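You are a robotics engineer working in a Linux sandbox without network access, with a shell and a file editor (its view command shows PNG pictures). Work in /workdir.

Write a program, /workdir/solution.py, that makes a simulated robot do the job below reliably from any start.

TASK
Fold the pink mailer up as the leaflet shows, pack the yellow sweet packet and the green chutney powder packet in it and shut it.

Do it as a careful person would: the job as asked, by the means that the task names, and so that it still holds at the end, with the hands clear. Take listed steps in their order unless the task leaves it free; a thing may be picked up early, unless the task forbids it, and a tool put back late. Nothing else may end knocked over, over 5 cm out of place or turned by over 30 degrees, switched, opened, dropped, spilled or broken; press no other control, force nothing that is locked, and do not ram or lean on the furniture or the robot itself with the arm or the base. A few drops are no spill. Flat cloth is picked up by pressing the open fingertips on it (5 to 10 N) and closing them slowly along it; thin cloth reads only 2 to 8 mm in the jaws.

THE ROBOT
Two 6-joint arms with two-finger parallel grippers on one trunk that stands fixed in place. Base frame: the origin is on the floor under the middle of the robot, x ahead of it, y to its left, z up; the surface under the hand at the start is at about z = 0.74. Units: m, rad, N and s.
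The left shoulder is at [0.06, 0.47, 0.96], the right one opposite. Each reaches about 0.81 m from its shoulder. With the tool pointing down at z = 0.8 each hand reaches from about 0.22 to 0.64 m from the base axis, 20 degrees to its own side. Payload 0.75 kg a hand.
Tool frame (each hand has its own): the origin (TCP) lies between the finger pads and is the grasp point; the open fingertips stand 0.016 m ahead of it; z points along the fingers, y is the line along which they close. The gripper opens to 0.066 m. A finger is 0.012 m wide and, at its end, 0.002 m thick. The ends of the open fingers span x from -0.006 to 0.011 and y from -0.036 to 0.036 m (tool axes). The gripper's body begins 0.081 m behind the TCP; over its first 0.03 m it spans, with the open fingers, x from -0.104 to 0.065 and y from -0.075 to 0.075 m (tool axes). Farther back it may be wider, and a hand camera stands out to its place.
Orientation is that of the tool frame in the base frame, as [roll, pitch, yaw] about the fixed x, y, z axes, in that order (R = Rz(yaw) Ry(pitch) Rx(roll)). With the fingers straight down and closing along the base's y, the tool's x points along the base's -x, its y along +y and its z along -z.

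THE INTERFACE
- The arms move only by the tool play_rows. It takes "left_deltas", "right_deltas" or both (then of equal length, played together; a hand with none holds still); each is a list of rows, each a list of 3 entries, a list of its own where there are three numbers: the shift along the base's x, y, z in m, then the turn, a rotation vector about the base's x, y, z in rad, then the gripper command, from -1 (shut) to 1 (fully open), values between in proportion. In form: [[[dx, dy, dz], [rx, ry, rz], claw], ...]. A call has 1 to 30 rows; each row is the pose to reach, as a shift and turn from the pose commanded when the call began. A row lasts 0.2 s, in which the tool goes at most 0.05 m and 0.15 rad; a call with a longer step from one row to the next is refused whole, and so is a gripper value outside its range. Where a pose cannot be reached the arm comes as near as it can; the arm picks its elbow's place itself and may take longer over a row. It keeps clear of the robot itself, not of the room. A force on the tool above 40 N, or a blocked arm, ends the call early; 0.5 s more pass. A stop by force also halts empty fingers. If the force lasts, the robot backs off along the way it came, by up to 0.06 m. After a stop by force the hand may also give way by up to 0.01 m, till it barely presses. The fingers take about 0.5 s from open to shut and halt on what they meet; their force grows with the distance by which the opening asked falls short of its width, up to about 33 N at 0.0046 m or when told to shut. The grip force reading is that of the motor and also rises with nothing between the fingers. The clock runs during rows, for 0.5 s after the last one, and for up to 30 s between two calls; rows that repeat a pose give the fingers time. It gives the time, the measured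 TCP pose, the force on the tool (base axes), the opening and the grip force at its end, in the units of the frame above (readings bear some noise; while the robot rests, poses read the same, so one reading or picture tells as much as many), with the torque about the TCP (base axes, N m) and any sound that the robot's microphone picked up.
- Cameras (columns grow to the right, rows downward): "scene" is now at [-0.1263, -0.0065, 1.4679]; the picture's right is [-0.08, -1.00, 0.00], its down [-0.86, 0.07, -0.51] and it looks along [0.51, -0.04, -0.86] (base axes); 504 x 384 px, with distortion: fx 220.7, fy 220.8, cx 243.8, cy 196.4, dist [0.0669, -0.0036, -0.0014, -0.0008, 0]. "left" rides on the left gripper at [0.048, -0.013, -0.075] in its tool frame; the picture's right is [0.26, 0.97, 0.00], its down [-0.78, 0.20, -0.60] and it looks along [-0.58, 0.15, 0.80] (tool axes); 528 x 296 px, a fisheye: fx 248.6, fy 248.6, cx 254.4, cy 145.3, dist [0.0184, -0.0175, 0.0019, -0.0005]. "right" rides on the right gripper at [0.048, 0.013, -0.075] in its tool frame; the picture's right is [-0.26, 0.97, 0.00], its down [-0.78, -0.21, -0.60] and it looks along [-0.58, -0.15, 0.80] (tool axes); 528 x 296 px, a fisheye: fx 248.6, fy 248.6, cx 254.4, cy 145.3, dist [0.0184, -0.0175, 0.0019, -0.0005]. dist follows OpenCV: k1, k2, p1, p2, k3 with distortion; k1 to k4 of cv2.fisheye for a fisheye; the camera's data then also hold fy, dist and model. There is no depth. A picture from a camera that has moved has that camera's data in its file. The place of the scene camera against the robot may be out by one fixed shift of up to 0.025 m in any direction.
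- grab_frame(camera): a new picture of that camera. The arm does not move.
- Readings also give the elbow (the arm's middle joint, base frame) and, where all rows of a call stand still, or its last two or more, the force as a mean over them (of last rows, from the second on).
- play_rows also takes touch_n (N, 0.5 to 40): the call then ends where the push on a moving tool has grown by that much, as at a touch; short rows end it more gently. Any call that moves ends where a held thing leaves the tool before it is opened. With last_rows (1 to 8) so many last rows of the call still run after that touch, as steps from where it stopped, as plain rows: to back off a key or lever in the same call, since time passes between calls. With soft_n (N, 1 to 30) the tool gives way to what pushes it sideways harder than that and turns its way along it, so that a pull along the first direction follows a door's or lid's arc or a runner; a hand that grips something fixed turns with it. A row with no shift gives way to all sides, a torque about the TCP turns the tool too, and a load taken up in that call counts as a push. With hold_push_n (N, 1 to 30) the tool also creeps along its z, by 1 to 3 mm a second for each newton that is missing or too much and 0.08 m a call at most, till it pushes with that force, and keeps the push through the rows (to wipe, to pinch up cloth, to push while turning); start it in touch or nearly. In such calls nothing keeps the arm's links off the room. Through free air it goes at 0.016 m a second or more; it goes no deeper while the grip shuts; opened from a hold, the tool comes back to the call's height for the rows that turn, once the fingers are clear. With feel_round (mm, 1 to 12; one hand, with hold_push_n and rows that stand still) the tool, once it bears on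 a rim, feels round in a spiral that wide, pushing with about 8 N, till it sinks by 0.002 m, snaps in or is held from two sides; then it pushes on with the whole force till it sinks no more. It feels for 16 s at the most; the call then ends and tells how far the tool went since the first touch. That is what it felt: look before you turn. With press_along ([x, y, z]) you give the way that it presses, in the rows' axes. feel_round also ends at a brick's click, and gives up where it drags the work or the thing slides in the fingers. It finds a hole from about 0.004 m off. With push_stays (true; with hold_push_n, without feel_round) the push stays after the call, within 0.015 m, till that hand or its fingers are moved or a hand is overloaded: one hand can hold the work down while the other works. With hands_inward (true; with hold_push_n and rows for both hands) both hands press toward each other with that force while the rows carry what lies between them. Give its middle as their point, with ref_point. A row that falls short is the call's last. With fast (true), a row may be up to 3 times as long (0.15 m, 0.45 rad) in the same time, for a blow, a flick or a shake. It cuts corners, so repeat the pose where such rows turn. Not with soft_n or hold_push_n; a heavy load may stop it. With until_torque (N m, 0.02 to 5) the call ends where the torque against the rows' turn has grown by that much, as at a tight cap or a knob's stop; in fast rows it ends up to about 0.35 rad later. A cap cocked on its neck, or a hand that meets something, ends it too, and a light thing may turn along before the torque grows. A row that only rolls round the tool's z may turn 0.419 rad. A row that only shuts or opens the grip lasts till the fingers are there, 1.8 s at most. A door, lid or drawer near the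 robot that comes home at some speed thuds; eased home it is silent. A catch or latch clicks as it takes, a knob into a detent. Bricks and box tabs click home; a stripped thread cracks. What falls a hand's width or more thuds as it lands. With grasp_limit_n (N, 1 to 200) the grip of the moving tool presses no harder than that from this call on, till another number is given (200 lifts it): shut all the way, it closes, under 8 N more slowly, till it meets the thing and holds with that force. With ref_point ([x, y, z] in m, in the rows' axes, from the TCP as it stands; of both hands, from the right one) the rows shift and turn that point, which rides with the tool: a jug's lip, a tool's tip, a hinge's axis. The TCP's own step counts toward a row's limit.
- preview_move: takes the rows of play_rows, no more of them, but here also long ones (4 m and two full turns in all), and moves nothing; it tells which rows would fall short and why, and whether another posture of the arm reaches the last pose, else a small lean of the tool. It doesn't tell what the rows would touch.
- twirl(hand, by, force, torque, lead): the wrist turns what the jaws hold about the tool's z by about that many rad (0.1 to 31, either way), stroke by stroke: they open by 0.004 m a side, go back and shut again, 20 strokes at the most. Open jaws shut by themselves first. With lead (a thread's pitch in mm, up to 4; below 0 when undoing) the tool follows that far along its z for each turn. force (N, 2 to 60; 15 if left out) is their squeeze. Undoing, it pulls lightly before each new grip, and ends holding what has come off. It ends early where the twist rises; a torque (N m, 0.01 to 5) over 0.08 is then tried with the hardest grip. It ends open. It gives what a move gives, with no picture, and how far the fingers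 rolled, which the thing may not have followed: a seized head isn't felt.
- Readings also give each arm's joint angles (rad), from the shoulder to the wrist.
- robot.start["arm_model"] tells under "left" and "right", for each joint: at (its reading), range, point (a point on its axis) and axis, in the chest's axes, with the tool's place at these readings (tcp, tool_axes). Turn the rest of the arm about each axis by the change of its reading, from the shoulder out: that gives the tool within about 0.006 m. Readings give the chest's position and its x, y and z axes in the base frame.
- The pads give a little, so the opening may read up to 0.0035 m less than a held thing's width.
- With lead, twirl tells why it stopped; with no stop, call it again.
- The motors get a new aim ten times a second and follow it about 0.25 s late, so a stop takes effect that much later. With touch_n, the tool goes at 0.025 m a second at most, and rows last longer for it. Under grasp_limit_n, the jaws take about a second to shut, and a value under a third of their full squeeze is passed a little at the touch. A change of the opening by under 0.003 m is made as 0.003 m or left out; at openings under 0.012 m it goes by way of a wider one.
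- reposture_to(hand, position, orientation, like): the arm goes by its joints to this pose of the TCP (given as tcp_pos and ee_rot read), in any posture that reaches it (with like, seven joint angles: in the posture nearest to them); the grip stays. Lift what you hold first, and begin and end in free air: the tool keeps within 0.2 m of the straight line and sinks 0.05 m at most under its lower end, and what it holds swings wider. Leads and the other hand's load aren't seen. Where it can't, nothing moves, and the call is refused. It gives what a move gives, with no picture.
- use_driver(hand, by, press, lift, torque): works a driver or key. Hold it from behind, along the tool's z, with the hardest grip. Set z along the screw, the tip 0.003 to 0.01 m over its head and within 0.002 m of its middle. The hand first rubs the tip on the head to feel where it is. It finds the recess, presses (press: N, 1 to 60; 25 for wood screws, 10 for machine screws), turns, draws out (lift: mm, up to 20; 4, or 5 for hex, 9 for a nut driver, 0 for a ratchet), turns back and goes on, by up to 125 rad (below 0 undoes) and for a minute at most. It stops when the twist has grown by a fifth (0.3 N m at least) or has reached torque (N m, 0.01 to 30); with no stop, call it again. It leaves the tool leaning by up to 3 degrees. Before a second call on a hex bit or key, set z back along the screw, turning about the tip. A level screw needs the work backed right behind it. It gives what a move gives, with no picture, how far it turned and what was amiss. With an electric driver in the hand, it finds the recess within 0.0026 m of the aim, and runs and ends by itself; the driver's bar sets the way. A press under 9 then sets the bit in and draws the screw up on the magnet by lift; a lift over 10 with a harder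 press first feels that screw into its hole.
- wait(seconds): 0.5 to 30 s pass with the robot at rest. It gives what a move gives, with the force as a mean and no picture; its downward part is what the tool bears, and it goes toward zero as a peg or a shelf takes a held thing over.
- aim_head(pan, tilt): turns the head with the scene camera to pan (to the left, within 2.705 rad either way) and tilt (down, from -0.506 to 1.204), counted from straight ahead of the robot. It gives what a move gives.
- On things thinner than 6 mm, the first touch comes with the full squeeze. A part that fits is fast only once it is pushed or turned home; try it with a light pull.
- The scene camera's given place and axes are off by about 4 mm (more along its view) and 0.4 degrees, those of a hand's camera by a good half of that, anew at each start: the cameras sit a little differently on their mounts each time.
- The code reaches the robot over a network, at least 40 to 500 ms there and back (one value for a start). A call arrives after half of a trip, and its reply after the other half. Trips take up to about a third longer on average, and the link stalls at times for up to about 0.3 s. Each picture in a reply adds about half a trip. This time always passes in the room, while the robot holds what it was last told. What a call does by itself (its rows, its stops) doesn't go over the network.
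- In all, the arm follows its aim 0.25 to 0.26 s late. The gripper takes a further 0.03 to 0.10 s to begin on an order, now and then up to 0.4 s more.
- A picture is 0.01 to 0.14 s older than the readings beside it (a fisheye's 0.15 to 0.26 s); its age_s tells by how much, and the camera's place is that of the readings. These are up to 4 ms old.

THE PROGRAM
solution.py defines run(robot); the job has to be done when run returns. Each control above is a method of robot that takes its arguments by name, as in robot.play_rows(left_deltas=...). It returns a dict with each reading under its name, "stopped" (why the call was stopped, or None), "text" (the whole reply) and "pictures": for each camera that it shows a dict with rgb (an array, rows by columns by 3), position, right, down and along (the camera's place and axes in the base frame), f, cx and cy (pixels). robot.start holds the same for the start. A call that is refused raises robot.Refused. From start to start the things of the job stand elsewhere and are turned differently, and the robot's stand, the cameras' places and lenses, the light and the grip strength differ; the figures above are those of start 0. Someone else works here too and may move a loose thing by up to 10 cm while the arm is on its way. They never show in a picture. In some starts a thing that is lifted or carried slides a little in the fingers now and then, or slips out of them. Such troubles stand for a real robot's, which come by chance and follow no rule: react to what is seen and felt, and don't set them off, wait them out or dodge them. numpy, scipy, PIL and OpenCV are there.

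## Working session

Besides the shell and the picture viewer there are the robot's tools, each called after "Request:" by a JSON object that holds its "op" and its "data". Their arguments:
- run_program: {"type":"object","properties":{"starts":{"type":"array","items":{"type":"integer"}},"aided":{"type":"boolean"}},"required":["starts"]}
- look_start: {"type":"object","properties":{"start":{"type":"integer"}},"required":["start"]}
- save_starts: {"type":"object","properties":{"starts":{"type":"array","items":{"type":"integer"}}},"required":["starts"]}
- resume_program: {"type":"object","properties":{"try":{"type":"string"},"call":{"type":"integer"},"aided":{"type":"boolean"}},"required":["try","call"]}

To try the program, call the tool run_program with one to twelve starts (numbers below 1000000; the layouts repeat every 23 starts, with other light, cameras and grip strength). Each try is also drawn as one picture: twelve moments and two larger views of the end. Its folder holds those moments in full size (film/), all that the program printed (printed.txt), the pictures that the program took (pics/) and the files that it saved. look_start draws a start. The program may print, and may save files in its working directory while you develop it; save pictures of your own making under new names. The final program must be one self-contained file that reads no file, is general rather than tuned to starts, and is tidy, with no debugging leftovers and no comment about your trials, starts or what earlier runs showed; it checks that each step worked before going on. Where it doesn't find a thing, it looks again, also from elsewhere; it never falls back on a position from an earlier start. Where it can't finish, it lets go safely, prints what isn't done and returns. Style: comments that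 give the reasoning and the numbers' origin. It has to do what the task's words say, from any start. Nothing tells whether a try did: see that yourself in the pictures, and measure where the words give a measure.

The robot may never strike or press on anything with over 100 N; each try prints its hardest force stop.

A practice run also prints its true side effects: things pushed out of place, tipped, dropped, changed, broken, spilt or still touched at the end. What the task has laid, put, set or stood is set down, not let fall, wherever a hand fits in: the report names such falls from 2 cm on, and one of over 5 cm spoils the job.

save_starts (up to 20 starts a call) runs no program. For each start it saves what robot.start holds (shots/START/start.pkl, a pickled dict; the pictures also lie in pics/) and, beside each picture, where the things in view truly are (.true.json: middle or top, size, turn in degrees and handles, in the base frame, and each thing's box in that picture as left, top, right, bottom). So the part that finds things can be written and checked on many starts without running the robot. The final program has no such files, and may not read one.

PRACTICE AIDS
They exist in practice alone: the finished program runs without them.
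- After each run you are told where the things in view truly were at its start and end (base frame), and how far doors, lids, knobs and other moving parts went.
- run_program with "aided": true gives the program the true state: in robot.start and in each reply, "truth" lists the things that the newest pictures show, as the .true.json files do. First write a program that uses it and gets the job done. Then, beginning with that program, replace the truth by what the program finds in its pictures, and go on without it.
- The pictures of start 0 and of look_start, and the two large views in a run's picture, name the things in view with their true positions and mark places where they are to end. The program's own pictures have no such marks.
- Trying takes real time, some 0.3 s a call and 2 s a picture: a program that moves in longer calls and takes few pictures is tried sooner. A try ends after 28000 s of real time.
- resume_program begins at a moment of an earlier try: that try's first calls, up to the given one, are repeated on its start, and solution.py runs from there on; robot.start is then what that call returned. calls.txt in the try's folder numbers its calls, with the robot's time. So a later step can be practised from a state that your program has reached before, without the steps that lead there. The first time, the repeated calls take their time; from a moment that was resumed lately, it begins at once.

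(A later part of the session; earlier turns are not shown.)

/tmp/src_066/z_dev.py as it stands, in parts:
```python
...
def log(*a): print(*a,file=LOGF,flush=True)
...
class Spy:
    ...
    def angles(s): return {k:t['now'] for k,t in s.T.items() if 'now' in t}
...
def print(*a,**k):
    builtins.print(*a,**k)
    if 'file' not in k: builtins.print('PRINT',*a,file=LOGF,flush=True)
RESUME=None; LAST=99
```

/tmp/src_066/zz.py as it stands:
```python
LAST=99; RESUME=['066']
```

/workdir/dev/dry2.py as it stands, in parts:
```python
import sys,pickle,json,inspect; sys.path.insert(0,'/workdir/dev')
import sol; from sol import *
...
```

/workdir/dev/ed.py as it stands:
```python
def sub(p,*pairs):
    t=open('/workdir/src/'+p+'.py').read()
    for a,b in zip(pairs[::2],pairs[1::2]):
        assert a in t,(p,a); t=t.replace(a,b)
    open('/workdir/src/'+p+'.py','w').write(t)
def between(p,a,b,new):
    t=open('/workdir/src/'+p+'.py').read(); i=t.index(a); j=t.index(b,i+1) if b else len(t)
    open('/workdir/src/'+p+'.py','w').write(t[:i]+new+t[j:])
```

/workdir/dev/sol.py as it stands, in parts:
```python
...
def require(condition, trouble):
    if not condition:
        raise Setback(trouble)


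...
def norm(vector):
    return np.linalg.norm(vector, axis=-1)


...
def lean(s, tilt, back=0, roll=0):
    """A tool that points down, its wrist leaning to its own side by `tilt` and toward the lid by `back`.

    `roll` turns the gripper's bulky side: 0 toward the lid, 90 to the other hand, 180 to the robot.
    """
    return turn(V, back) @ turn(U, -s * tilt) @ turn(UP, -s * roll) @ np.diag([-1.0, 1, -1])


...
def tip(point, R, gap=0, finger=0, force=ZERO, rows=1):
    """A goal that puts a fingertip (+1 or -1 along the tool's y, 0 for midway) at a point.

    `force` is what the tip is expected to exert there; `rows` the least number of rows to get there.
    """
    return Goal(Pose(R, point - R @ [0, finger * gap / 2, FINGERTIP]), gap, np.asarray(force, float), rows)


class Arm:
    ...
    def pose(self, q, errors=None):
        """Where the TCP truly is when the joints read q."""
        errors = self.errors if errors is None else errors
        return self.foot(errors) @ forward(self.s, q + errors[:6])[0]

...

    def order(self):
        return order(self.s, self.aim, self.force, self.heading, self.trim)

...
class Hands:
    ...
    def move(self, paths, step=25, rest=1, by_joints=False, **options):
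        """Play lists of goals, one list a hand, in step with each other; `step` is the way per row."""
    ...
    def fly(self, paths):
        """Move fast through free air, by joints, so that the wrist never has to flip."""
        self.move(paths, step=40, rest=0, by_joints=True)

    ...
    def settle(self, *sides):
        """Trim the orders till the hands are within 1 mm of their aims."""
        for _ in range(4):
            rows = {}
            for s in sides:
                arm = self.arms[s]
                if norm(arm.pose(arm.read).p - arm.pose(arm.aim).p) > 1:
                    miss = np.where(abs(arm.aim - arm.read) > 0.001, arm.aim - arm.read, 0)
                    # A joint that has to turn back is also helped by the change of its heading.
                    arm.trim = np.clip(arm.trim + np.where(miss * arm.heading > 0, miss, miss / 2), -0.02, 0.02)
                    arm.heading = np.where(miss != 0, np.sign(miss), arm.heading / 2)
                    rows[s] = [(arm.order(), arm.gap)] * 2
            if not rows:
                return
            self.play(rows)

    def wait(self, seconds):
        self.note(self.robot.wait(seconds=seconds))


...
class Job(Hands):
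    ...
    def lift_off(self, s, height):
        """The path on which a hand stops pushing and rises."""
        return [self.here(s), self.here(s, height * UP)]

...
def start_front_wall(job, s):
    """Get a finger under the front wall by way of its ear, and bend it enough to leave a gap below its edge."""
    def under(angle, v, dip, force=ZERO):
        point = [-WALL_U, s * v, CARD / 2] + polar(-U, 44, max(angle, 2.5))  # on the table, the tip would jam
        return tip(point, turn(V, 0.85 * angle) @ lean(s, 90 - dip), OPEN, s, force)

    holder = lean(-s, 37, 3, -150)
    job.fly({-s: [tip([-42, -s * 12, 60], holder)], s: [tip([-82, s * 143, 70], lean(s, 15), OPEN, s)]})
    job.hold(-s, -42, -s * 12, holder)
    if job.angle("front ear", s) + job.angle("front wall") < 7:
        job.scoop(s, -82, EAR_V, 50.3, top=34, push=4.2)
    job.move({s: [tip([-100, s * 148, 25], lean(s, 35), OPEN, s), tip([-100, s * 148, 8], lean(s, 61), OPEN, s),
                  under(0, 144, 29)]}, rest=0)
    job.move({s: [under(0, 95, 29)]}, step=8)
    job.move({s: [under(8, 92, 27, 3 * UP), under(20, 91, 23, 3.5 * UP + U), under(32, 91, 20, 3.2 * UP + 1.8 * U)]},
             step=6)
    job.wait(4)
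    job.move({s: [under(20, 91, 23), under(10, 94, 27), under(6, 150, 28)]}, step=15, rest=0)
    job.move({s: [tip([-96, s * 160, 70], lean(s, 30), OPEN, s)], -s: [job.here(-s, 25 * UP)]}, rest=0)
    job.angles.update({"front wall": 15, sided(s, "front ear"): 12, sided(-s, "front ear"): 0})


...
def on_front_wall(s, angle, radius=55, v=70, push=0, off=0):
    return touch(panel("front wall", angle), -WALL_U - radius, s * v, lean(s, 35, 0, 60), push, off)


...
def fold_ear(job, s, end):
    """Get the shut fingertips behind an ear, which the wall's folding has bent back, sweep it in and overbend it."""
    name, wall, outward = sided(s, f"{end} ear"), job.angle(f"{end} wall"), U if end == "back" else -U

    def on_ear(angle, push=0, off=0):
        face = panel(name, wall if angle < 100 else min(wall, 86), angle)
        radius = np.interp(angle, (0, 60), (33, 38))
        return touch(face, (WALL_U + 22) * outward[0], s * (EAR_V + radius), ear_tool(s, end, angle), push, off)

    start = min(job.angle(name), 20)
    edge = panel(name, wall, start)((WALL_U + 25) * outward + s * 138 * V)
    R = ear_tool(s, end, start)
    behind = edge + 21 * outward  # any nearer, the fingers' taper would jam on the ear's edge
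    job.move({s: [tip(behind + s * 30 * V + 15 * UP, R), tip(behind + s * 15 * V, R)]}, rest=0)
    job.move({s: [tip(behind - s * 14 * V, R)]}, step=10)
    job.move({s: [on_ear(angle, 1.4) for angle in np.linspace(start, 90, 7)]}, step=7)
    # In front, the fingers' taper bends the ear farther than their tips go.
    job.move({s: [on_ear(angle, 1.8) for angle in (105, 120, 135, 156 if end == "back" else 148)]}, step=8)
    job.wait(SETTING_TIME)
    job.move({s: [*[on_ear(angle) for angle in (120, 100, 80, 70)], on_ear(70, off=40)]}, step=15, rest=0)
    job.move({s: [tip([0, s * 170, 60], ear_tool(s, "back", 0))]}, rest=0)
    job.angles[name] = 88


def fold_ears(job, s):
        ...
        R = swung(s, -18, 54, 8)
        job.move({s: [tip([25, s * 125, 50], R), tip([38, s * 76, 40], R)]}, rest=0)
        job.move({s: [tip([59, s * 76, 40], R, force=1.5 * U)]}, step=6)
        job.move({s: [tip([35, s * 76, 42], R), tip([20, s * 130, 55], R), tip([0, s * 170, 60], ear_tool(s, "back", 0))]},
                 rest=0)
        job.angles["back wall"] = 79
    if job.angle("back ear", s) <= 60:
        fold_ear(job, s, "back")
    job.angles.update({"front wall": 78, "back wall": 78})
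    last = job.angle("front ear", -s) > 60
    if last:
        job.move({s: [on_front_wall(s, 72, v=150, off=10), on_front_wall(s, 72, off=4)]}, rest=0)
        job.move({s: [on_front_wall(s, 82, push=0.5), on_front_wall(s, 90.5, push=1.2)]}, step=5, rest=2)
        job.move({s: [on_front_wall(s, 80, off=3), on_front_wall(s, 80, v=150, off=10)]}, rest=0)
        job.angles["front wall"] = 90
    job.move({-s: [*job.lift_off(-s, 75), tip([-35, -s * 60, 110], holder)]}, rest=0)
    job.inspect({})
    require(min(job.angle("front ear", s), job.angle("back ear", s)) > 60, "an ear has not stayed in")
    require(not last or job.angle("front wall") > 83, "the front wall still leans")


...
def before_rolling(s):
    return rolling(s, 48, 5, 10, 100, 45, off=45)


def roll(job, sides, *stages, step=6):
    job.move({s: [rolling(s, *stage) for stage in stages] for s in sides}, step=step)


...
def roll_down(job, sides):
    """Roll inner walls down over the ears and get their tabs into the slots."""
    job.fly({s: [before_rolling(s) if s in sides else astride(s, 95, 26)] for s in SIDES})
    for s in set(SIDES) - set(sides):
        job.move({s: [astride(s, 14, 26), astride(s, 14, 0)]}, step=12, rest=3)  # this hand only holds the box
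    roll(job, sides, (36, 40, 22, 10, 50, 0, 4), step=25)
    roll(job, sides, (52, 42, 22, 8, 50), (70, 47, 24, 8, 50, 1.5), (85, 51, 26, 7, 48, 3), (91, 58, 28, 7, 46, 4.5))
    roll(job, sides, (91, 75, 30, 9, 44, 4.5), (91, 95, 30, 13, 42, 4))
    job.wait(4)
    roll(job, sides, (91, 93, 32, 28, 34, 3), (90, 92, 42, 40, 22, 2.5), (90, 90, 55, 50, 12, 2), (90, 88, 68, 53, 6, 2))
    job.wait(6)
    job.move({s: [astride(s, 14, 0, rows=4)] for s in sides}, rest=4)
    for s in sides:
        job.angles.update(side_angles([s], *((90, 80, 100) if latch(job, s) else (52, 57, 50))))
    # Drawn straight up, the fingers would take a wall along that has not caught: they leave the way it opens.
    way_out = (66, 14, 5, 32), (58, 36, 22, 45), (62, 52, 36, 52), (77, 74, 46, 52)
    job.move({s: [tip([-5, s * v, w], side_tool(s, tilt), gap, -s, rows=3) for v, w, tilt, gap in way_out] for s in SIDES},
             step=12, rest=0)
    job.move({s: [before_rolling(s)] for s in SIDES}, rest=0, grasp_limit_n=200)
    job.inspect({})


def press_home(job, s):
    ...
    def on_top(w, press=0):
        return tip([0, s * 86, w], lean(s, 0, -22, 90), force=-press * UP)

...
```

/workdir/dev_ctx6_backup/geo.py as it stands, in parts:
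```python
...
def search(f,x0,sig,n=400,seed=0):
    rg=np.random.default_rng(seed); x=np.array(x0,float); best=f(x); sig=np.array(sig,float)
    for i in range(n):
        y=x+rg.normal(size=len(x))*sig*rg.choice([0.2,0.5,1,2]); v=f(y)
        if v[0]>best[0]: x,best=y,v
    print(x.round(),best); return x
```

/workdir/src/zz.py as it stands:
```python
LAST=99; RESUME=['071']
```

```bash
cd /workdir && cat src/g_setup.py; for d in runs/071_start*; do echo -n "$d: "; grep -E "press_home:(7|8) " $d/log.txt | cut -d' ' -f3- | tr '\n' '|' | cut -c1-330; echo; done
```

```text
# ------------------------------------------------------------------------------------ getting ready

TABLE_FRICTION = 0.3
PARKING_X = WORK_X + 200  # the hands work close to the table up to 150 mm beyond the mailer's middle

# Views of the blank for the calibration: the point (u, |v|) looked at, the fingertips' distance from it,
# and the tool's tilt, back and roll. They span the postures in which the hands work.
HIGH_VIEWS = ((10, 150, 150, 35, 5, 90), (60, 140, 130, 15, -5, 160), (150, 130, 130, 15, 0, 20))
LOW_VIEWS = ((20, 170, 110, 55, 10, 70), (170, 110, 110, 50, 0, 0), (-10, 160, 90, 15, 0, 0),
             (0, 200, 90, 0, -8, -100), (130, 130, 80, 10, -10, 100), (-60, 120, 90, 30, 0, 150))


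def fit_blank(view, guess):
    return fit([view], lambda place: card_faces(place, {}), guess, [20, 20, 10], (20, 14, 8, 5, 3))[0]


def survey(job):
    """Find the blank and the room on the table, with the arms out of the head's view."""
    job.step_aside()
    view = job.eyes.view()
    place = fit_blank(view, view.search_card({}))
    against, agreeing = view.misfit(card_faces(place, {}))
    require(against < 0.05 * agreeing, "the flat mailer is not in view")
    job.set_place(place)
    calibrate(job, HIGH_VIEWS)

    view.pose = job.eyes.camera(0, None, reported_pose(view.picture), job.eyes.head_error)
    bare = view.bare_table()
    xs, ys = TOP_CELLS[:, 0, 0], TOP_CELLS[0, :, 1]
    # As near the robot's middle as the table allows: a fingertip has to land beside each side flap.
    job.work_y = np.clip(0, ys[bare[0]].min() + 270, ys[bare[0]].max() - 270)
    job.leaflet_x = xs[0] + 4 * np.percentile(bare[:, abs(ys - job.work_y) < 100].sum(axis=0), 10)
    free = bare & ~sample(view.masks["pink"], view.project(TOP_CELLS))
    room = 4 * cv2.distanceTransform(free.astype(np.uint8), cv2.DIST_L2, 5)[abs(xs - PARKING_X) < 40].min(axis=0)
    for s in SIDES:
        merit = np.minimum(room, 60) - 0.2 * abs(s * (ys - job.work_y) - 280)
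        job.parking[s] = np.array([PARKING_X, ys[merit.argmax()], 0])
    found = sorted(((job.locate(packet, view), packet) for packet in PACKETS), key=lambda pair: -pair[0][1])
    for s, (place, packet) in zip(SIDES, found):
        job.packets[s], job.seen_at[s] = packet, place


def calibrate(job, views):
    """Show the blank to the cameras and solve for the errors of both arms, which are some degrees a joint."""
    good, before = dict.fromkeys(SIDES, 0), fit_blank(job.eyes.view(), job.place)
    job.eyes.forget_unsolved()
    job.frame = on_table([np.clip(job.place[0], 310, 340), job.place[1] / 2, 0])  # within both arms' reach
    for u, v, distance, *posture in views:
        # In the tool's axes, the camera has its best view along (-0.33, 0, 0.94), past the fingertips.
        job.fly({s: [tip([u, s * v, 0] - distance * lean(s, *posture) @ [-0.33, 0, 0.94], lean(s, *posture), OPEN)]
                 for s in SIDES})
        job.wait(0.5)  # the fisheye's picture lags
        for s in SIDES:
            good[s] += job.eyes.sight_blank(s, job.place)
    job.fly({s: [lookout(s)] for s in SIDES})
    require(norm(fit_blank(job.eyes.view(), before) - before) < 5, "the mailer has been moved")
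    require(job.eyes.sight_blank(0, job.place) and min(good.values()) > len(views) / 2, "the outline is unclear")
    job.set_place(job.eyes.calibrate(job.place))


def drag(job, goal, R):
    """Slide the blank toward a place with a fingertip on each side flap: they grip it better than the table does."""
    def spot(s, place, height=2):
        u = np.clip(330 - job.place[0] + s * 140 * sin(job.place[2]), -15, 45)  # off the platform, yet in reach
        return on_table(place)([u, s * 140, height])

    def pulling(s, before, after):
        way = spot(s, after) - spot(s, before)
        return tip(spot(s, after), R(s), force=7 * (TABLE_FRICTION * way / (norm(way) + 1) - UP))

    job.frame = Pose()
    job.fly({s: [tip(spot(s, job.place, height), R(s)) for height in (110, 30)] for s in SIDES})
    job.look()
    job.frame = Pose()
    job.move({s: [tip(spot(s, job.place, 14), R(s))] for s in SIDES}, rest=0)
    job.move({s: [tip(spot(s, job.place), R(s)), pulling(s, job.place, job.place)] for s in SIDES}, step=5)
    # Away from the leaflet first, so that the lid does not swing into it.
    places = [job.place] + [(min(x, goal[0]), y, yaw) for x, y, yaw in np.linspace(job.place, goal, 5)]
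    job.move({s: [pulling(s, *stage) for stage in zip(places, places[1:])] for s in SIDES}, step=10)
    for arm in job.arms.values():
        arm.aim = arm.read  # the arms trail; left to catch up, they would flick the card
    job.move({s: job.lift_off(s, 40) for s in SIDES}, rest=0)
    job.set_place(goal)
    job.inspect({})


def bring(job, x, R):
    """Drag the blank till it faces the robot at x."""
    goal = np.array([x, job.work_y, 0])
    for _ in range(3):
        if (abs(job.place - goal) > [7, 12, 2.5]).any():
            drag(job, goal, R)
    require((abs(job.place - goal) < [12, 20, 5]).all(), "the blank does not follow the fingers")


def square_up(job):
    """Turn the blank to face the robot, 25 mm short of the leaflet, and calibrate finely there."""
    bring(job, min(330, job.leaflet_x - 310), lambda s: lean(s, 15, 8, 25))
    calibrate(job, LOW_VIEWS)


def move_up(job):
    bring(job, WORK_X, lambda s: lean(s, 25, 0, 90))


def slide_box(job):
    """Take the finished box by its side walls and slide it back to the work place."""
    goal = np.array([WORK_X, job.work_y, 0])
    job.fly({s: [astride(s, 125, 30, v=150), astride(s, 85, 30)] for s in SIDES})
    job.move({s: [astride(s, 45, 30), astride(s, 45, 0, rows=3)] for s in SIDES}, step=12, rest=4, grasp_limit_n=GRIP)
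    frames = [job.frame.inverse() @ on_table(place) for place in np.linspace(job.place, goal, 5)]
    job.move({s: [job.here(s)._replace(pose=frame @ job.here(s).pose) for frame in frames] for s in SIDES}, step=10)
    job.set_place(goal)
    job.move({s: [astride(s, 45, 30, rows=3), astride(s, 85, 30), astride(s, 125, 30, v=150)] for s in SIDES},
             step=15, rest=0, grasp_limit_n=200)
    job.inspect({})


def keep_in_reach(job):
    """Each fold shifts the mailer a little; bring it back before that adds up."""
    off = abs(job.place - [WORK_X, job.work_y, 0])
    if job.boxed and (off > [18, 25, 6]).any():
        slide_box(job)
    elif not job.boxed and (off > [11, 20, 4.5]).any():
        move_up(job)


runs/071_start44: 
runs/071_start45: L(-2,84,65) e(-2,-2,-1) F17 g0 lwt=88 liw=91|L(-3,83,99) e(-3,-3,-2) F2 g0 lwt=89 liw=90 M=(388,9,-1)|R(-3,-83,65) e(-3,3,-1) F17 g0 rwt=88 riw=92 M=(388,8,-1)|R(-3,-84,102) e(-3,2,1) F3 g0 M=(388,5,-1)|

runs/071_start46: L(-2,85,65) e(-2,-1,-1) F19 g0 lwt=87 liw=92|L(-3,85,99) e(-3,-1,-2) F2 g0 M=(388,6,-0)|R(0,-87,66) e(0,-1,0) F17 g0 riw=91 rwt=89 tilt=2|R(-1,-87,102) e(-1,-1,1) F2 g0 M=(387,4,-0)|

runs/071_start48: L(-1,86,66) e(-1,0,-0) F16 g0 lwt=88 liw=91|L(-3,86,100) e(-3,0,-1) F2 g0 lwt=89 liw=90 M=(388,9,-2)|R(1,-86,66) e(1,0,-0) F17 g0 rwt=83 riw=97|R(-1,-84,102) e(-1,2,1) F2 g0 riw=96 M=(388,8,-3)|

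runs/071_start51: L(-1,84,66) e(-1,-2,-0) F17 g0 lwt=89 liw=90|L(-3,84,101) e(-3,-2,-0) F2 g0 M=(388,6,-1)|R(0,-88,66) e(0,-2,-0) F18 g0 |R(-1,-85,102) e(-1,1,1) F3 g0 rwt=82 M=(387,6,-1)|

runs/071_start52: L(-1,85,66) e(-1,-1,-0) F17 g0 liw=92 lwt=88|L(-1,84,100) e(-1,-2,-1) F2 g0 liw=91 M=(394,10,-2)|R(0,-85,66) e(0,1,-0) F17 g0 rwt=87 riw=93|R(-1,-86,101) e(-1,0,-0) F2 g0 riw=92 M=(394,9,-2)|

runs/071_start53: L(-1,87,66) e(-1,1,-0) F18 g0 lwt=88 liw=91|L(-1,83,102) e(-1,-3,1) F2 g0 |R(0,-85,66) e(0,1,0) F18 g0 rwt=88 riw=92|R(-2,-87,101) e(-2,-1,-0) F1 g0 M=(386,-8,0)|

runs/071_start55: L(0,86,65) e(0,0,-1) F18 g0 lwt=87 liw=92|L(-1,85,101) e(-1,-1,0) F2 g0 M=(386,13,0)|R(1,-86,66) e(1,0,0) F17 g0 rwt=84 riw=95|R(0,-86,100) e(0,0,-1) F2 g0 rwt=85 riw=94 M=(385,11,-0)|

runs/071_start56: L(-1,88,65) e(-1,2,-1) F16 g0 lwt=89 liw=91 M=(393,62,-2) tilt=2|L(-1,85,99) e(-1,-1,-2) F2 g0 liw=90|R(0,-86,65) e(0,0,-1) F19 g0 rwt=86 riw=93|R(-1,-85,102) e(-1,1,1) F3 g0 M=(393,60,-2)|

runs/071_start62: L(0,86,66) e(0,0,-0) F16 g0 lwt=87 liw=92|L(0,85,100) e(0,-1,-1) F3 g0 M=(388,3,1)|R(-1,-85,66) e(-1,1,0) F17 g0 rwt=88 riw=92|R(-1,-83,100) e(-1,3,-1) F1 g0 M=(387,2,0)|
```

```bash
cd /workdir && cp -r src /tmp/src_071 && cat > /tmp/e.py <<'EOF'
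import sys; sys.path.insert(0,'/workdir/dev')
from ed import *
sub('b_arm','''    def order(self):
        return order(self.s''','''    def miss(self):
        """How far the TCP is from its aim, as a vector."""
        return self.pose(self.read).p - self.pose(self.aim).p

    def order(self):
        return order(self.s''','''                if norm(arm.pose(arm.read).p - arm.pose(arm.aim).p) > 1:''','''                if norm(arm.miss()) > 1:''')
sub('i_body','''        job.move({s: [on_front_wall(s, 82, push=0.5), on_front_wall(s, 90.5, push=1.2)]}, step=5, rest=2)
''','''        for angle, push in ((84, 0.3), (88.5, 0.5)):  # in two stages, for it must not lean in
            job.move({s: [on_front_wall(s, angle, push=push)]}, step=4, rest=2)
            job.settle(s)
''','''job.angles["front wall"] = 90
''','''job.angles["front wall"] = 88
''','''    roll(job, sides, (52, 42, 22, 8, 50), (70, 47, 24, 8, 50, 1.5), (85, 51, 26, 7, 48, 3), (91, 58, 28, 7, 46, 4.5))
    roll(job, sides, (91, 75, 30, 9, 44, 4.5), (91, 95, 30, 13, 42, 4))
''','''    roll(job, sides, (52, 42, 22, 8, 50), (70, 47, 24, 8, 50, 1.5), (85, 51, 26, 7, 48, 3))
    if not over_top():
        # A straight inner wall lands flat on an end wall that leans in. Pushed farther out, it kinks and slips past.
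        roll(job, sides, (91, 58, 20, 13, 46, 2))
        roll(job, sides[:1], (91, 52, 22, 45, 42, 1), (91, 62, 40, 45, 32, 2), (91, 68, 52, 45, 24, 2))
        job.wait(8)
        roll(job, sides[:1], (91, 50, 38, 45, 36, 0.5), (91, 50, 35, 9, 46, 2))
        require(over_top(), "an inner wall is caught")
''','''    """Roll inner walls down over the ears and get their tabs into the slots."""
''','''    """Roll inner walls down over the ears and get their tabs into the slots."""
    def over_top():
        roll(job, sides, (91, 58, 28, 7, 46, 4.5), (91, 75, 30, 9, 44, 4.5), (91, 95, 30, 13, 42, 4))
        return all(job.arms[s].miss()[2] < 6 for s in sides)  # a crease alone holds a hand up by 4 mm at most

''','tip([0, s * 86, w], lean(s, 0, -22, 90)','tip([0, s * 84.5, w], lean(s, 0, -22, 90)')
EOF
cat dev/ed.py; python3 /tmp/e.py && echo "LAST=12; RESUME=['071']" > src/zz.py && ./mk2 z_dev zz && grep -n "^== 8" runs/071_start44/log.txt
```

```text
def sub(p,*pairs):
    t=open('/workdir/src/'+p+'.py').read()
    for a,b in zip(pairs[::2],pairs[1::2]):
        assert a in t,(p,a); t=t.replace(a,b)
    open('/workdir/src/'+p+'.py','w').write(t)
def between(p,a,b,new):
    t=open('/workdir/src/'+p+'.py').read(); i=t.index(a); j=t.index(b,i+1) if b else len(t)
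    open('/workdir/src/'+p+'.py','w').write(t[:i]+new+t[j:])
173:== 8 fold the right ears @232 t=454
```

Request:
{"op": "resume_program", "data": {"try": "071_start44", "call": 311, "aided": true}}

```text
start 44: the program ran to its end; ended at 949 s after 115 calls; force stops 0; side effects: none; picture: runs/072_start44/film.png
truly, at the start (base frame, m): pink mailer middle [0.316, -0.042, 0.741], turned -107.0 degrees; yellow sweet packet middle [0.407, 0.278, 0.751], turned 99.0 degrees; pink mailer inside top [0.32, -0.043, 0.743], turned -107.0 degrees; green chutney powder packet middle [0.38, -0.278, 0.749], turned -154.0 degrees; pink mailer right outer wall middle [0.281, -0.159, 0.741], turned to -0.0 degrees (shut 90.0, open 0.0); pink mailer right back ear middle [0.367, -0.174, 0.741], turned to 0.0 degrees (shut 90.0, open 0.0); pink mailer right wall top middle [0.271, -0.193, 0.741], turned to 0.0 degrees (shut 90.0, open 0.0); pink mailer left inner wall middle [0.371, 0.142, 0.741], turned to 0.0 degrees (shut 90.0, open 0.0); pink mailer left wall top middle [0.361, 0.109, 0.741], turned to 0.0 degrees (shut 90.0, open 0.0); pink mailer left outer wall middle [0.351, 0.075, 0.741], turned to -0.0 degrees (shut 90.0, open 0.0); pink mailer right inner wall middle [0.261, -0.225, 0.741], turned to 0.0 degrees (shut 90.0, open 0.0); pink mailer left front ear middle [0.266, 0.091, 0.741], turned to -0.0 degrees (shut 90.0, open 0.0); pink mailer back wall middle [0.401, -0.067, 0.741], turned to -0.0 degrees (shut 90.0, open 0.0); pink mailer right front ear middle [0.201, -0.125, 0.741], turned to -0.0 degrees (shut 90.0, open 0.0); pink mailer right lid wing middle [0.454, -0.19, 0.741], turned to 0.0 degrees (shut 90.0, open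 0.0); pink mailer left back ear middle [0.432, 0.041, 0.741], turned to 0.0 degrees (shut 90.0, open 0.0)
truly, at the end (base frame, m): pink mailer middle [0.462, -0.022, 0.741], turned -93.0 degrees; yellow sweet packet middle [0.595, 0.278, 0.751], turned 0.0 degrees; pink mailer inside top [0.466, -0.022, 0.743], turned -93.0 degrees; green chutney powder packet middle [0.596, -0.303, 0.749], turned 0.0 degrees; pink mailer right inner wall middle [0.455, -0.142, 0.827], turned to 9.8 degrees (shut 90.0, open 0.0); pink mailer left inner wall middle [0.468, 0.092, 0.825], turned to 10.2 degrees (shut 90.0, open 0.0); pink mailer right wall top middle [0.455, -0.152, 0.794], turned to 46.1 degrees (shut 90.0, open 0.0); pink mailer left wall top middle [0.469, 0.107, 0.794], turned to 55.6 degrees (shut 90.0, open 0.0); pink mailer right lid wing middle [0.519, -0.128, 0.86], turned to 1.4 degrees (shut 90.0, open 0.0); pink mailer left lid wing middle [0.527, 0.077, 0.86], turned to 8.7 degrees (shut 90.0, open 0.0); pink mailer right outer wall middle [0.456, -0.133, 0.766], turned to 51.4 degrees (shut 90.0, open 0.0); pink mailer left outer wall middle [0.468, 0.088, 0.766], turned to 51.0 degrees (shut 90.0, open 0.0); pink mailer left front ear middle [0.436, 0.067, 0.771], turned to 90.4 degrees (shut 90.0, open 0.0); pink mailer right front ear middle [0.427, -0.107, 0.771], turned to 91.2 degrees (shut 90.0, open 0.0); pink mailer right back ear middle [0.49, -0.111, 0.773], turned to 89.5 degrees (shut 90.0, open 0.0); pink mailer left back ear middle [0.5, 0.063, 0.773], turned to 91.2 degrees (shut 90.0, open 0.0)
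truly, parts that move: pink mailer right outer wall turns from 90 (shut) to 0 (open) degrees: -0 at the start, -0.1 to 90.5 on the way, 51.4 at the end; pink mailer right back ear turns from 90 (shut) to 0 (open) degrees: 0 at the start, -53.8 to 150.5 on the way, 89.5 at the end; pink mailer right wall top turns from 90 (shut) to 0 (open) degrees: 0 at the start, 0 to 80.7 on the way, 46.1 at the end; pink mailer left inner wall turns from 90 (shut) to 0 (open) degrees: 0 at the start, 0 to 24.4 on the way, 10.2 at the end; pink mailer left wall top turns from 90 (shut) to 0 (open) degrees: 0 at the start, 0 to 95.5 on the way, 55.6 at the end; pink mailer left outer wall turns from 90 (shut) to 0 (open) degrees: -0 at the start, -0.1 to 90.5 on the way, 51 at the end; pink mailer right inner wall turns from 90 (shut) to 0 (open) degrees: 0 at the start, 0 to 23.1 on the way, 9.8 at the end; pink mailer left front ear turns from 90 (shut) to 0 (open) degrees: -0 at the start, -57.3 to 151.9 on the way, 90.4 at the end
Trying to roll the sides in: an inner wall is caught.
Trying to roll the sides in: an inner wall is caught.
Trying to roll the sides in: an inner wall is caught.
Trying to roll the sides in: an inner wall is caught.
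Trying to roll the sides in: an inner wall is caught.
FAILED 12 roll the sides in gave up
```

```bash
cd /workdir && sed -n 18,62p runs/072_start44/log.txt | cut -c1-220
```

```text
330 roll_down:9 L(-1,163,36) e(-1,1,-2) F2 g49 R(-2,-163,36) e(-2,-1,-1) F3 g49 
331 roll_down:10 L(-1,100,53) e(-1,-1,-2) F6 g50 R(0,-99,53) e(0,2,-1) F5 g49 row=89 rwt=46 lwt=46 low=90 lw=9 M=(393,-5,2)
332 over_top:1 L(17,89,59) e(17,7,11) F19 g28 R(9,-88,56) e(9,-5,8) F20 g29 rwt=75 liw=13 lwt=68 riw=17 M=(399,-8,2)
333 roll_down:13 L(3,89,55) e(3,1,0) F4 g49 R(2,-88,54) e(2,0,-0) F4 g48 row=90 rwt=65 liw=11 lwt=48 riw=15 M=(390,-16,5)
334 roll_down:14 L(3,62,56) e(3,-6,23) F15 g54 R(3,-90,54) e(3,-2,0) F4 g48 liw=20 lwt=72 M=(391,-20,5)
335 wait 8 liw=21 lwt=71
336 roll_down:16 L(1,91,54) e(1,-1,1) F3 g49 R(3,-90,55) e(3,-1,0) F2 g48 rwt=66 liw=18 lwt=84 low=57
337 over_top:1 L(11,92,54) e(11,10,6) F29 g31 R(13,-94,56) e(13,-12,9) F23 g28 row=89 rwt=76 lwt=94 low=59 riw=16 lfe=93 rw=1 lbe=94 M=(399,-17,3)
PRINT Trying to roll the sides in: an inner wall is caught.
338 relax:5 L(11,92,54) e(0,0,1) F2 g31 R(13,-94,57) e(0,0,1) F3 g28 rwt=74 liw=17 lwt=93 low=60 riw=18 lfe=95 lbe=91 M=(400,-17,3)
339 withdraw:7 L(9,139,128) e(0,0,-1) F3 g39 rwt=75 liw=10 lwt=51
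340 withdraw:9 L(-11,213,151) e(-1,-2,1) F4 g64 
341 withdraw:7 R(12,-143,128) e(1,-1,-1) F2 g37 row=51 rwt=43 low=51 riw=10 M=(400,-8,3)
342 withdraw:9 R(-8,-215,150) e(2,0,-0) F4 g66 lfe=90
343 step_aside:3 L(-80,406,252) e(0,-1,2) F2 g64 R(-108,-395,250) e(1,-2,0) F3 g66 
345 inspect:3 L(-11,217,149) e(-1,2,-1) F3 g64 R(-11,-216,150) e(-1,-1,-0) F3 g66 
349 LOOK (401.2,-7.0,2.6) err(0.8,1.0,-0.3) bw87 l1 f1 lw10 rw2 lbe102/91 rbe90 fw91 rfe94 lfe96/90 row53 rwt52/43 riw-2/10 low49 lwt59/51 liw-6/10 mis 48/16607 18/19150 415/4541 1.6s 
350 roll_down:6 L(0,240,104) e(0,0,-0) F2 g49 R(0,-242,104) e(0,-1,-0) F2 g48 
351 roll_down:9 L(-1,164,36) e(-1,1,-1) F4 g49 R(1,-162,36) e(1,1,-1) F3 g48 
352 roll_down:10 L(0,102,53) e(0,1,-1) F6 g49 R(-1,-100,54) e(-1,1,-1) F5 g48 row=86 rwt=53 lwt=67 low=84 M=(400,-7,2)
353 over_top:1 L(8,85,57) e(8,3,10) F25 g29 R(9,-89,55) e(9,-7,8) F20 g30 row=88 rwt=80 liw=12 lwt=81 low=88 riw=12 M=(406,-8,3)
354 roll_down:13 L(0,87,54) e(0,-1,-0) F3 g48 R(2,-88,55) e(2,0,1) F3 g48 rwt=61 liw=13 lwt=72 low=87 riw=13 M=(400,-8,3)
355 roll_down:14 L(4,61,56) e(4,-7,23) F16 g54 R(3,-89,56) e(3,-1,2) F3 g48 row=90 rwt=63 liw=18 lwt=75 low=89 M=(404,-19,2)
356 wait 8 lwt=74
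357 roll_down:16 L(1,92,54) e(1,0,0) F4 g48 R(2,-89,56) e(2,-1,2) F4 g48 row=89 rwt=65 liw=16 lwt=88 low=58 M=(404,-20,3)
358 over_top:1 L(11,93,52) e(11,11,5) F25 g35 R(14,-93,55) e(14,-11,8) F20 g29 rwt=78 liw=18 lwt=95 low=55 riw=14 lfe=96 rfe=91 lbe=96 M=(412,-19,2)
PRINT Trying to roll the sides in: an inner wall is caught.
359 relax:5 L(10,94,53) e(0,0,0) F3 g35 R(13,-93,56) e(0,0,1) F4 g29 rwt=77 riw=16 lbe=95 M=(412,-20,2)
360 withdraw:7 L(10,142,128) e(0,1,-1) F2 g43 liw=10 lwt=54 M=(412,-19,2)
361 withdraw:9 L(-10,214,151) e(0,-1,1) F3 g64 
362 withdraw:7 R(12,-141,129) e(0,-1,-0) F2 g37 row=51 rwt=44 low=51 riw=10 M=(413,-12,2)
363 withdraw:9 R(-9,-215,151) e(1,0,1) F3 g64 lfe=90 lbe=91
364 step_aside:3 L(-82,410,250) e(0,-2,0) F3 g64 R(-117,-387,250) e(2,1,0) F2 g64 
366 inspect:3 L(-10,215,150) e(0,0,-0) F2 g64 R(-10,-216,151) e(0,-1,1) F3 g64 
370 LOOK (413.8,-10.1,1.6) err(0.4,1.9,-0.1) bw88 l-0 f1 lw10 rw2 lbe110/91 rbe95/90 fw90 rfe94 lfe96/90 row52 rwt55/44 riw-5/10 low51 lwt58/54 liw6/10 mis 12/17329 12/18714 405/4562 1.6s 
371 roll_down:6 L(0,240,106) e(0,-1,1) F1 g49 R(2,-241,104) e(2,0,-1) F1 g49 
372 roll_down:9 L(-1,162,35) e(-1,0,-2) F4 g49 R(0,-162,36) e(0,1,-2) F3 g49 
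373 roll_down:10 L(-1,102,53) e(-1,0,-2) F5 g50 R(0,-101,53) e(0,1,-1) F4 g49 row=85 rwt=54 lwt=70 low=83 M=(413,-10,2)
374 over_top:1 L(10,86,57) e(10,4,10) F21 g28 R(10,-90,56) e(10,-7,9) F17 g28 row=88 rwt=81 liw=12 lwt=81 low=87 riw=12 M=(423,-12,1)
375 roll_down:13 L(0,87,54) e(0,-1,-0) F4 g48 R(2,-89,54) e(2,-1,-1) F4 g48 row=89 rwt=65 liw=13 lwt=73 low=86 riw=13 M=(414,-11,2)
376 roll_down:14 L(4,62,56) e(4,-6,23) F15 g53 R(2,-89,54) e(2,-1,-0) F3 g48 row=90 rwt=66 liw=19 lwt=76 low=88 M=(417,-21,1)
377 wait 8 liw=18 lwt=75
378 roll_down:16 L(2,92,55) e(2,-1,1) F3 g48 R(2,-89,54) e(2,-1,-0) F3 g48 rwt=67 liw=15 lwt=87 low=57 riw=14 M=(417,-25,1)
379 over_top:1 L(12,93,53) e(12,11,6) F23 g30 R(13,-94,56) e(13,-12,8) F22 g29 row=89 rwt=78 liw=16 lwt=96 riw=15 lfe=93 lbe=94 M=(426,-24,1)
PRINT Trying to roll the sides in: an inner wall is caught.
```

```bash
cd /workdir && cat > /tmp/f.py <<'EOF'
import glob,re,pickle
for f in sorted(glob.glob('runs/071_start*/log.txt')+glob.glob('runs/066_start*/log.txt')):
    T={};o=[];step=0
    for l in open(f):
        if l.startswith('== '): step=int(l.split()[1])
        for k,v in re.findall(r'(?<= )(\w+)=(\S+)',l): T[k]=v
        m=re.search(r'LOOK.* fw(\d+).*mis \S+ \S+ \S+ \S+s',l)
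        if m and 8<=step<=11: o.append(f"{m[1]}/{T['fw']}")
    print(f.split('/')[1],*o)
EOF
python3 /tmp/f.py; cat dev/dry2.py | head -60
```

```text
066_start47 91/92 91/92 91/92 90/92
066_start49 92/92 92/92 92/92 91/92
066_start50 91/91 91/91 91/91 90/91
066_start52 91/92 91/92 91/92 91/92
066_start53
066_start54 90/90 90/90 90/90 89/90
066_start58 89/90 89/90 90/90 89/90
066_start59 91/91 91/91 91/91 90/91
066_start61 91/91 90/91 91/91 90/91
066_start62
066_start63 91/91 91/91 91/91 90/91
066_start64 89/90 89/90 89/90 89/90
071_start44 92/92 92/92 92/92 91/92
071_start45 91/91 91/91 91/91 90/91
071_start46 91/91 91/91 90/91 90/91
071_start48 91/91 91/91 91/91 90/91
071_start51 89/90 89/90 90/90 89/90
071_start52 90/91 90/91 90/91 90/91
071_start53 91/91 91/91 91/91 90/91
071_start55 91/91 91/91 91/91 90/91
071_start56 92/92 92/92 92/92 91/92
071_start62 90/90 90/90 90/90 90/90
import sys,pickle,json,inspect; sys.path.insert(0,'/workdir/dev')
import sol; from sol import *
from scipy.spatial import ConvexHull
import geo
from functools import lru_cache
@lru_cache(None)
def parts(s,g):
    H=geo.hand(HAND[s],g); return {k:(np.vstack([P,((P[:,None]+P[None])/2)[np.triu_indices(len(P),1)]]),ConvexHull(P).equations) for k,P in H.items()}
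DENSE={n:geo.dense(np.c_[np.array(p.corners,float),np.full(len(p.corners),1.3)],7) for n,p in NET.items()}
def cardpts(place,A):
    poses={'bottom':on_table(place)}
    for n in CREASES: poses[n]=poses[NET[n].parent]@bend(n,A.get(n,0))
    return np.vstack([poses[n](DENSE[n]) for n in NET]),np.concatenate([[n]*len(DENSE[n]) for n in NET])
def sd(E,Q): return (Q@E[:,:3].T+E[:,3]).max(1)
ab=lambda n:''.join(w[0] for w in n.split())
class Fake:
    def __init__(s,k): s.start=pickle.load(open(f'/workdir/shots/{k}/start.pkl','rb'))
    def grab_frame(s,camera): return s.start
class Dry(Job):
    rows=0; on=True; every=2; lim=6
    def anchor(s): pass
    def relax(s):
        for a in s.arms.values(): a.aim=a.read
    def wait(s,t): s.rows+=5*t
    def settle(s,*a): pass
    clicks=property(lambda s:s.rows,lambda s,v:0)
    def look(s,*a,**k): s.trueplace=s.place; return []
    def move(s,paths,step=25,rest=1,by_joints=False,**o): s.flying=by_joints; s.aims={h:[] for h in SIDES}; Job.move(s,paths,step,rest,by_joints,**o)
    def play(s,rows,**o):
        N=len(next(iter(rows.values()))); s.rows+=N+4; W={}
        def flag(k,v,lim):
            if v<lim: W[k]=min(W.get(k,1e9),v)
        if s.on and s.place is not None: C,names=cardpts(s.place,s.angles)
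        for i in range(N):
            P={}
            for h,a in s.arms.items():
                if h in rows:
                    o_,g=rows[h][i]; flag(f'{HAND[h][0]}STEP',50-norm(o_.p-a.ordered.p),1); flag(f'{HAND[h][0]}TURN',150-1000*norm(to_rotvec(o_.R@a.ordered.R.T)),3); a.ordered=o_
                    P[h]=a.pose(s.aims[h][min(i,len(s.aims[h])-1)]),parts(h,2*int(g/2))
                else: P[h]=a.pose(a.aim),parts(h,2*int(a.gap/2))
            if not s.on or ((N-1-i)%s.every): continue
            for h in rows:
                pose,S=P[h]; L=HAND[h][0].upper(); q=s.arms[h].joints(pose)
                for n,v in dict(q2=1.22-inverse(h,rows[h][i][0])[1],elbow=q[2]-0.7,q5=2.95-abs(q[3]),sing=q[4]-0.25,q6=2.15-q[4],q7=3-abs(q[5])).items(): flag(L+'.'+n,100*v,0)
                O=pose.inverse()(P[-h][0](np.vstack([p for p,_ in P[-h][1].values()])))
                if s.flying and s.place is not None: Cl=pose.inverse()(C); near=(abs(Cl-[-20,0,-100])<[110,95,140]).all(1); Cl=Cl[near]
                for k,(pts,E) in S.items():
                    w=pose(pts)
                    if k[0]!='f' or s.flying: flag(f'{L}.{k}/tab',w[:,2].min(),s.lim)
                    w2=rows[h][i][0](pts); flag(f'{L}.{k}/PLAT',np.maximum(w2[:,0]-180,w2[:,2]-93).min(),25)
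                    if s.leaflet_x: flag(f'{L}.{k}/LEAF',np.maximum(s.leaflet_x+1.0*w[:,2]-w[:,0],abs(w[:,1]-s.y0)-200).min(),10)
                    flag(f'{L}.{k}/OTHER',sd(E,O).min(),15)
                    if s.flying and s.place is not None and len(Cl): d=sd(E,Cl); flag(f'{L}.{k}/{ab(names[near][d.argmin()])}',d.min(),10)
        for h in rows: a=s.arms[h]; a.read=a.aim; a.width=max(rows[h][-1][1],50 if 'pa' in s.stepname or 'clear' in s.stepname else 2)
        f=[f for f in inspect.stack(0) if f.filename.endswith('sol.py') and f.function not in('move','fly')][:2]
        key=('~' if s.flying else ' ')+'<'.join(f'{x.function}:{x.lineno-x.frame.f_code.co_firstlineno}' for x in f)
        for k,v in W.items(): OUT.setdefault(key,{}).setdefault(k,[]).append((v,TAG[0]))
OUT={}; TAG=['']
order0=Arm.order; J=[None]
def order(a):
```

```bash
cd /workdir && cat > /tmp/e.py <<'EOF'
import sys; sys.path.insert(0,'/workdir/dev')
from ed import *
sub('i_body','''    job.angles[name] = 88

''','''    job.angles.update({name: 88, f"{end} wall": 78})  # the push also leans the wall out


def right_front_wall(job, s):
    """Set the front wall upright, but no farther, or the inner walls would land on its edge."""
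    if job.angle("front wall") > 88:
        R = on_front_wall(s, 90).pose.R
        way_in = [tip([-60, s * 150, 95], R), tip([-38, s * 92, 92], R), tip([-38, s * 64, 52], R)]
        job.move({s: way_in}, rest=0)
        job.move({s: [tip([-58, s * 64, 52], R, force=-0.8 * U)]}, step=5)
        job.move({s: way_in[::-1]}, rest=0)
    job.move({s: [on_front_wall(s, 72, v=150, off=10), on_front_wall(s, 72, off=4)]}, rest=0)
    for angle, push in ((84, 0.3), (88.5, 0.5)):  # the first stage takes up the soft arm's overshoot
        job.move({s: [on_front_wall(s, angle, push=push)]}, step=4, rest=2)
        job.settle(s)
    job.move({s: [on_front_wall(s, 80, off=3), on_front_wall(s, 80, v=150, off=10)]}, rest=0)
    job.angles["front wall"] = 88

''','''    require(not last or job.angle("front wall") > 83, "the front wall still leans")''',
'''    require(not last or 84 < job.angle("front wall") < 90.5, "the front wall leans")''')
between('i_body','''    job.angles.update({"front wall": 78, "back wall": 78})''','''    job.move({-s: [*job.lift_off(-s, 75), tip([-35''','''    last = job.angle("front ear", -s) > 60
    if last:
        right_front_wall(job, s)
''')
between('i_body','''    def over_top():''','''    job.fly({s: [before_rolling(s) if''','')
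between('i_body','''    roll(job, sides, (52, 42, 22, 8, 50)''','''    job.wait(4)
    roll(job, sides, (91, 93''','''    roll(job, sides, (52, 42, 22, 8, 50), (70, 47, 24, 8, 50, 1.5), (85, 51, 26, 7, 48, 3), (91, 58, 28, 7, 46, 4.5))
    roll(job, sides, (91, 75, 30, 9, 44, 4.5), (91, 95, 30, 13, 42, 4))
    # The creases alone hold a hand 4 mm above its aim at most.
    require(all(job.arms[s].miss()[2] < 7 for s in sides), "an inner wall is caught")
''')
EOF
python3 /tmp/e.py && cat > src/zz.py <<'EOF'
LAST=12; RESUME=['071']
EOF
./mk2 z_dev zz && sed -n 80,133p src/z_dev.py; tail -22 dev/dry2.py; cat mk2
```

```text
    for seen in eyes.sightings:
        m=eyes.camera(seen.s,seen.joints,seen.reported,eyes.unknowns()[seen.s]); t=on_table(eyes.places[seen.place])@seen.from_blank; res.append(norm(seen.weights@np.r_[m.p-t.p,to_rotvec(m.R@t.R.T)]))
    if r.T: GAUGE[0]=on_table(p)@on_table(r.rawplace()).inverse()
    log('CAL',fm(p,1),r.T and 'gauge'+fm(p-r.rawplace(),1),'res',fm(res),'head',fm(eyes.head_error[:3]),*[fm(a.errors[:6]*1000)+fm(a.errors[6:9]) for a in eyes.arms.values()],f'{time.process_time()-t0:.1f}s'); return p
def freeze(x):
    if isinstance(x,Pose): return {'__pose':(x.R,x.p)}
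    if isinstance(x,(Sighting,Packet)): return {'__nt':type(x).__name__,'v':[freeze(v) for v in x]}
    if isinstance(x,(Arm,Eyes,Job)): return {'__obj':type(x).__name__,'v':{k:freeze(v) for k,v in x.__dict__.items() if k!='robot' and not(k=='arms' and isinstance(x,Eyes))}}
    if isinstance(x,dict): return {k:freeze(v) for k,v in x.items()}
    if isinstance(x,list): return [freeze(v) for v in x]
    return x
def thaw(x):
    if isinstance(x,dict):
        if '__pose' in x: return Pose(*x['__pose'])
        if '__nt' in x: return globals()[x['__nt']](*thaw(x['v']))
        if '__obj' in x: o=object.__new__(globals()[x['__obj']]); o.__dict__.update(thaw(x['v'])); return o
        return {k:thaw(v) for k,v in x.items()}
    if isinstance(x,list): return [thaw(v) for v in x]
    return x
def run(robot):
    if RESUME and robot.start['t']>10:
        import glob
        for d in RESUME:
            for f in glob.glob(f'/workdir/runs/{d}*/ck.pkl'):
                for k,c in pickle.load(open(f,'rb')).items():
                    if k!='step' and norm(np.array(c['pos'])-(robot.start['left_tcp_pos']+robot.start['right_tcp_pos']))<0.0004 and abs(c['t']-robot.start['t'])<20: first,found=k,c
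        spy=Spy(robot,found['n']); spy.T={**found['T'],**spy.T}; job=thaw(found['job']); job.robot=job.eyes.robot=spy; job.eyes.arms=job.arms; GAUGE[0]=thaw(found['gauge']); job.note(robot.start)
    else: first=0; spy=Spy(robot); job=Job(spy)
    JOB[0]=job
    for k,(name,step,*a) in enumerate(STEPS):
        if k<first: continue
        CK[k]=dict(n=spy.n,t=spy.r['t'],pos=spy.r['left_tcp_pos']+spy.r['right_tcp_pos'],job=freeze(job),gauge=freeze(GAUGE[0]),T=dict(spy.T)); CK['step']=k; pickle.dump(CK,open('ck.pkl','wb'))
        log(f"== {k} {name} @{spy.n} t={spy.r['t']:.0f}")
        if k>LAST: return print('paused at',k,spy.n)
        try: DO(job,name,step,a)
        except Setback as e: log('FAILED',e); return print('FAILED',k,name,e)
        except Exception: log(traceback.format_exc()); return print(traceback.format_exc()[-500:])
        A=spy.angles(); bad=[(n,A[n]) for n,lo in NEED.get(name,{}).items() if A and A[n]<lo]
        if bad: log('BAD',bad); return print('BAD',k,name,bad)
    log('DONE'); print('done',{ab(n):round(a) for n,a in spy.angles().items()})
NEED={'lift the lid':{'back wall':25},'fold the front wall':{'front wall':70},'fold the back wall':{'back wall':70},'fold the left ears':{'left front ear':65,'left back ear':65},'fold the right ears':{'right front ear':65,'right back ear':65},
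 'raise the right side':{'right outer wall':30},'raise the left side':{'left outer wall':30},'roll the sides in':{'left inner wall':75,'right inner wall':75}}
def DO(job,name,step,a): require(attempt(job,name,step,a),'gave up')
_seat=seat_in_jaws
def seat_in_jaws(job,s):
    o=_seat(job,s); log('SEAT',o); return o
_stowed=stowed
def stowed(job,s):
    o=_stowed(job,s); log('STOWED',o,fm(job.seen_at[s],1)); return o
import builtins
def print(*a,**k):
    builtins.print(*a,**k)
    if 'file' not in k: builtins.print('PRINT',*a,file=LOGF,flush=True)
RESUME=None; LAST=99
class HV:
    def __init__(s,h): s.h=h
    masks={c:np.ones((9,9),bool) for c in('yellow','green')}
    def project(s,P): return np.ones(P.shape[:-1]+(2,))
    def find_packet(s,p,*a): return J[0].seen_at[s.h],1
Eyes.view=lambda e,s=0: HV(s) if s else view0(e)
def dry(k,first=0,last=99,at=None):
    job=J[0]=Dry(Fake(k)); job.y0=np.load('/workdir/dev/poses.npy')[k%23][1]*1000; job.setbacks=0
    for i,(name,step,*a) in enumerate(STEPS[:last+1]):
        job.on=i>=first; job.stepname=step.__name__; r=job.rows
        if at and job.on: job.set_place(at); job.on=False; job.inspect({}); job.on=True
        try: step(job,*a)
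        except Setback as e: print('SETBACK',e)
        if i==0: job.leaflet_x=max(job.leaflet_x,596,job.place[0]+285); at or print('==',k,job.place.round(),job.work_y,job.leaflet_x,[p[1] for p in job.parking.values()])
    return job
def report():
    for key,W in OUT.items(): print(key,' '.join(f'{k}:{min(v)[0]:.0f}[{"".join(dict.fromkeys(t for _,t in sorted(v)))}]' for k,v in W.items()))
if __name__=='__main__':
    for n,k in enumerate(eval(sys.argv[1])):
        TAG[0]='abcdefghijklmnopqrstuvwxyz'[n]
        dry(k,int(sys.argv[2]),int(sys.argv[3])) if isinstance(k,int) else dry(3,int(sys.argv[2]),int(sys.argv[3]),k)
    report()
#!/bin/bash
cd /workdir; f=""; for a in "$@"; do f="$f src/$a.py"; done; cat src/[a-m]_*.py $f > solution.py; python3 -m py_compile solution.py
cat src/[a-m]_*.py > dev/sol.py
```

```bash
cd /workdir && cat > src/zz.py <<'EOF'
LAST=12; RESUME=['071']
_rfw=right_front_wall; ONCE=[0]
def right_front_wall(job,s):
    if ONCE[0]: return _rfw(job,s)
    ONCE[0]=1
    job.move({s: [on_front_wall(s, 72, v=150, off=10), on_front_wall(s, 72, off=4)]}, rest=0)
    job.move({s: [on_front_wall(s, 82, push=0.5), on_front_wall(s, 90.5, push=1.2)]}, step=5, rest=2)
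    job.move({s: [on_front_wall(s, 80, off=3), on_front_wall(s, 80, v=150, off=10)]}, rest=0)
    job.angles["front wall"] = 90
EOF
./mk2 z_dev zz
```

```text
(no output)
```

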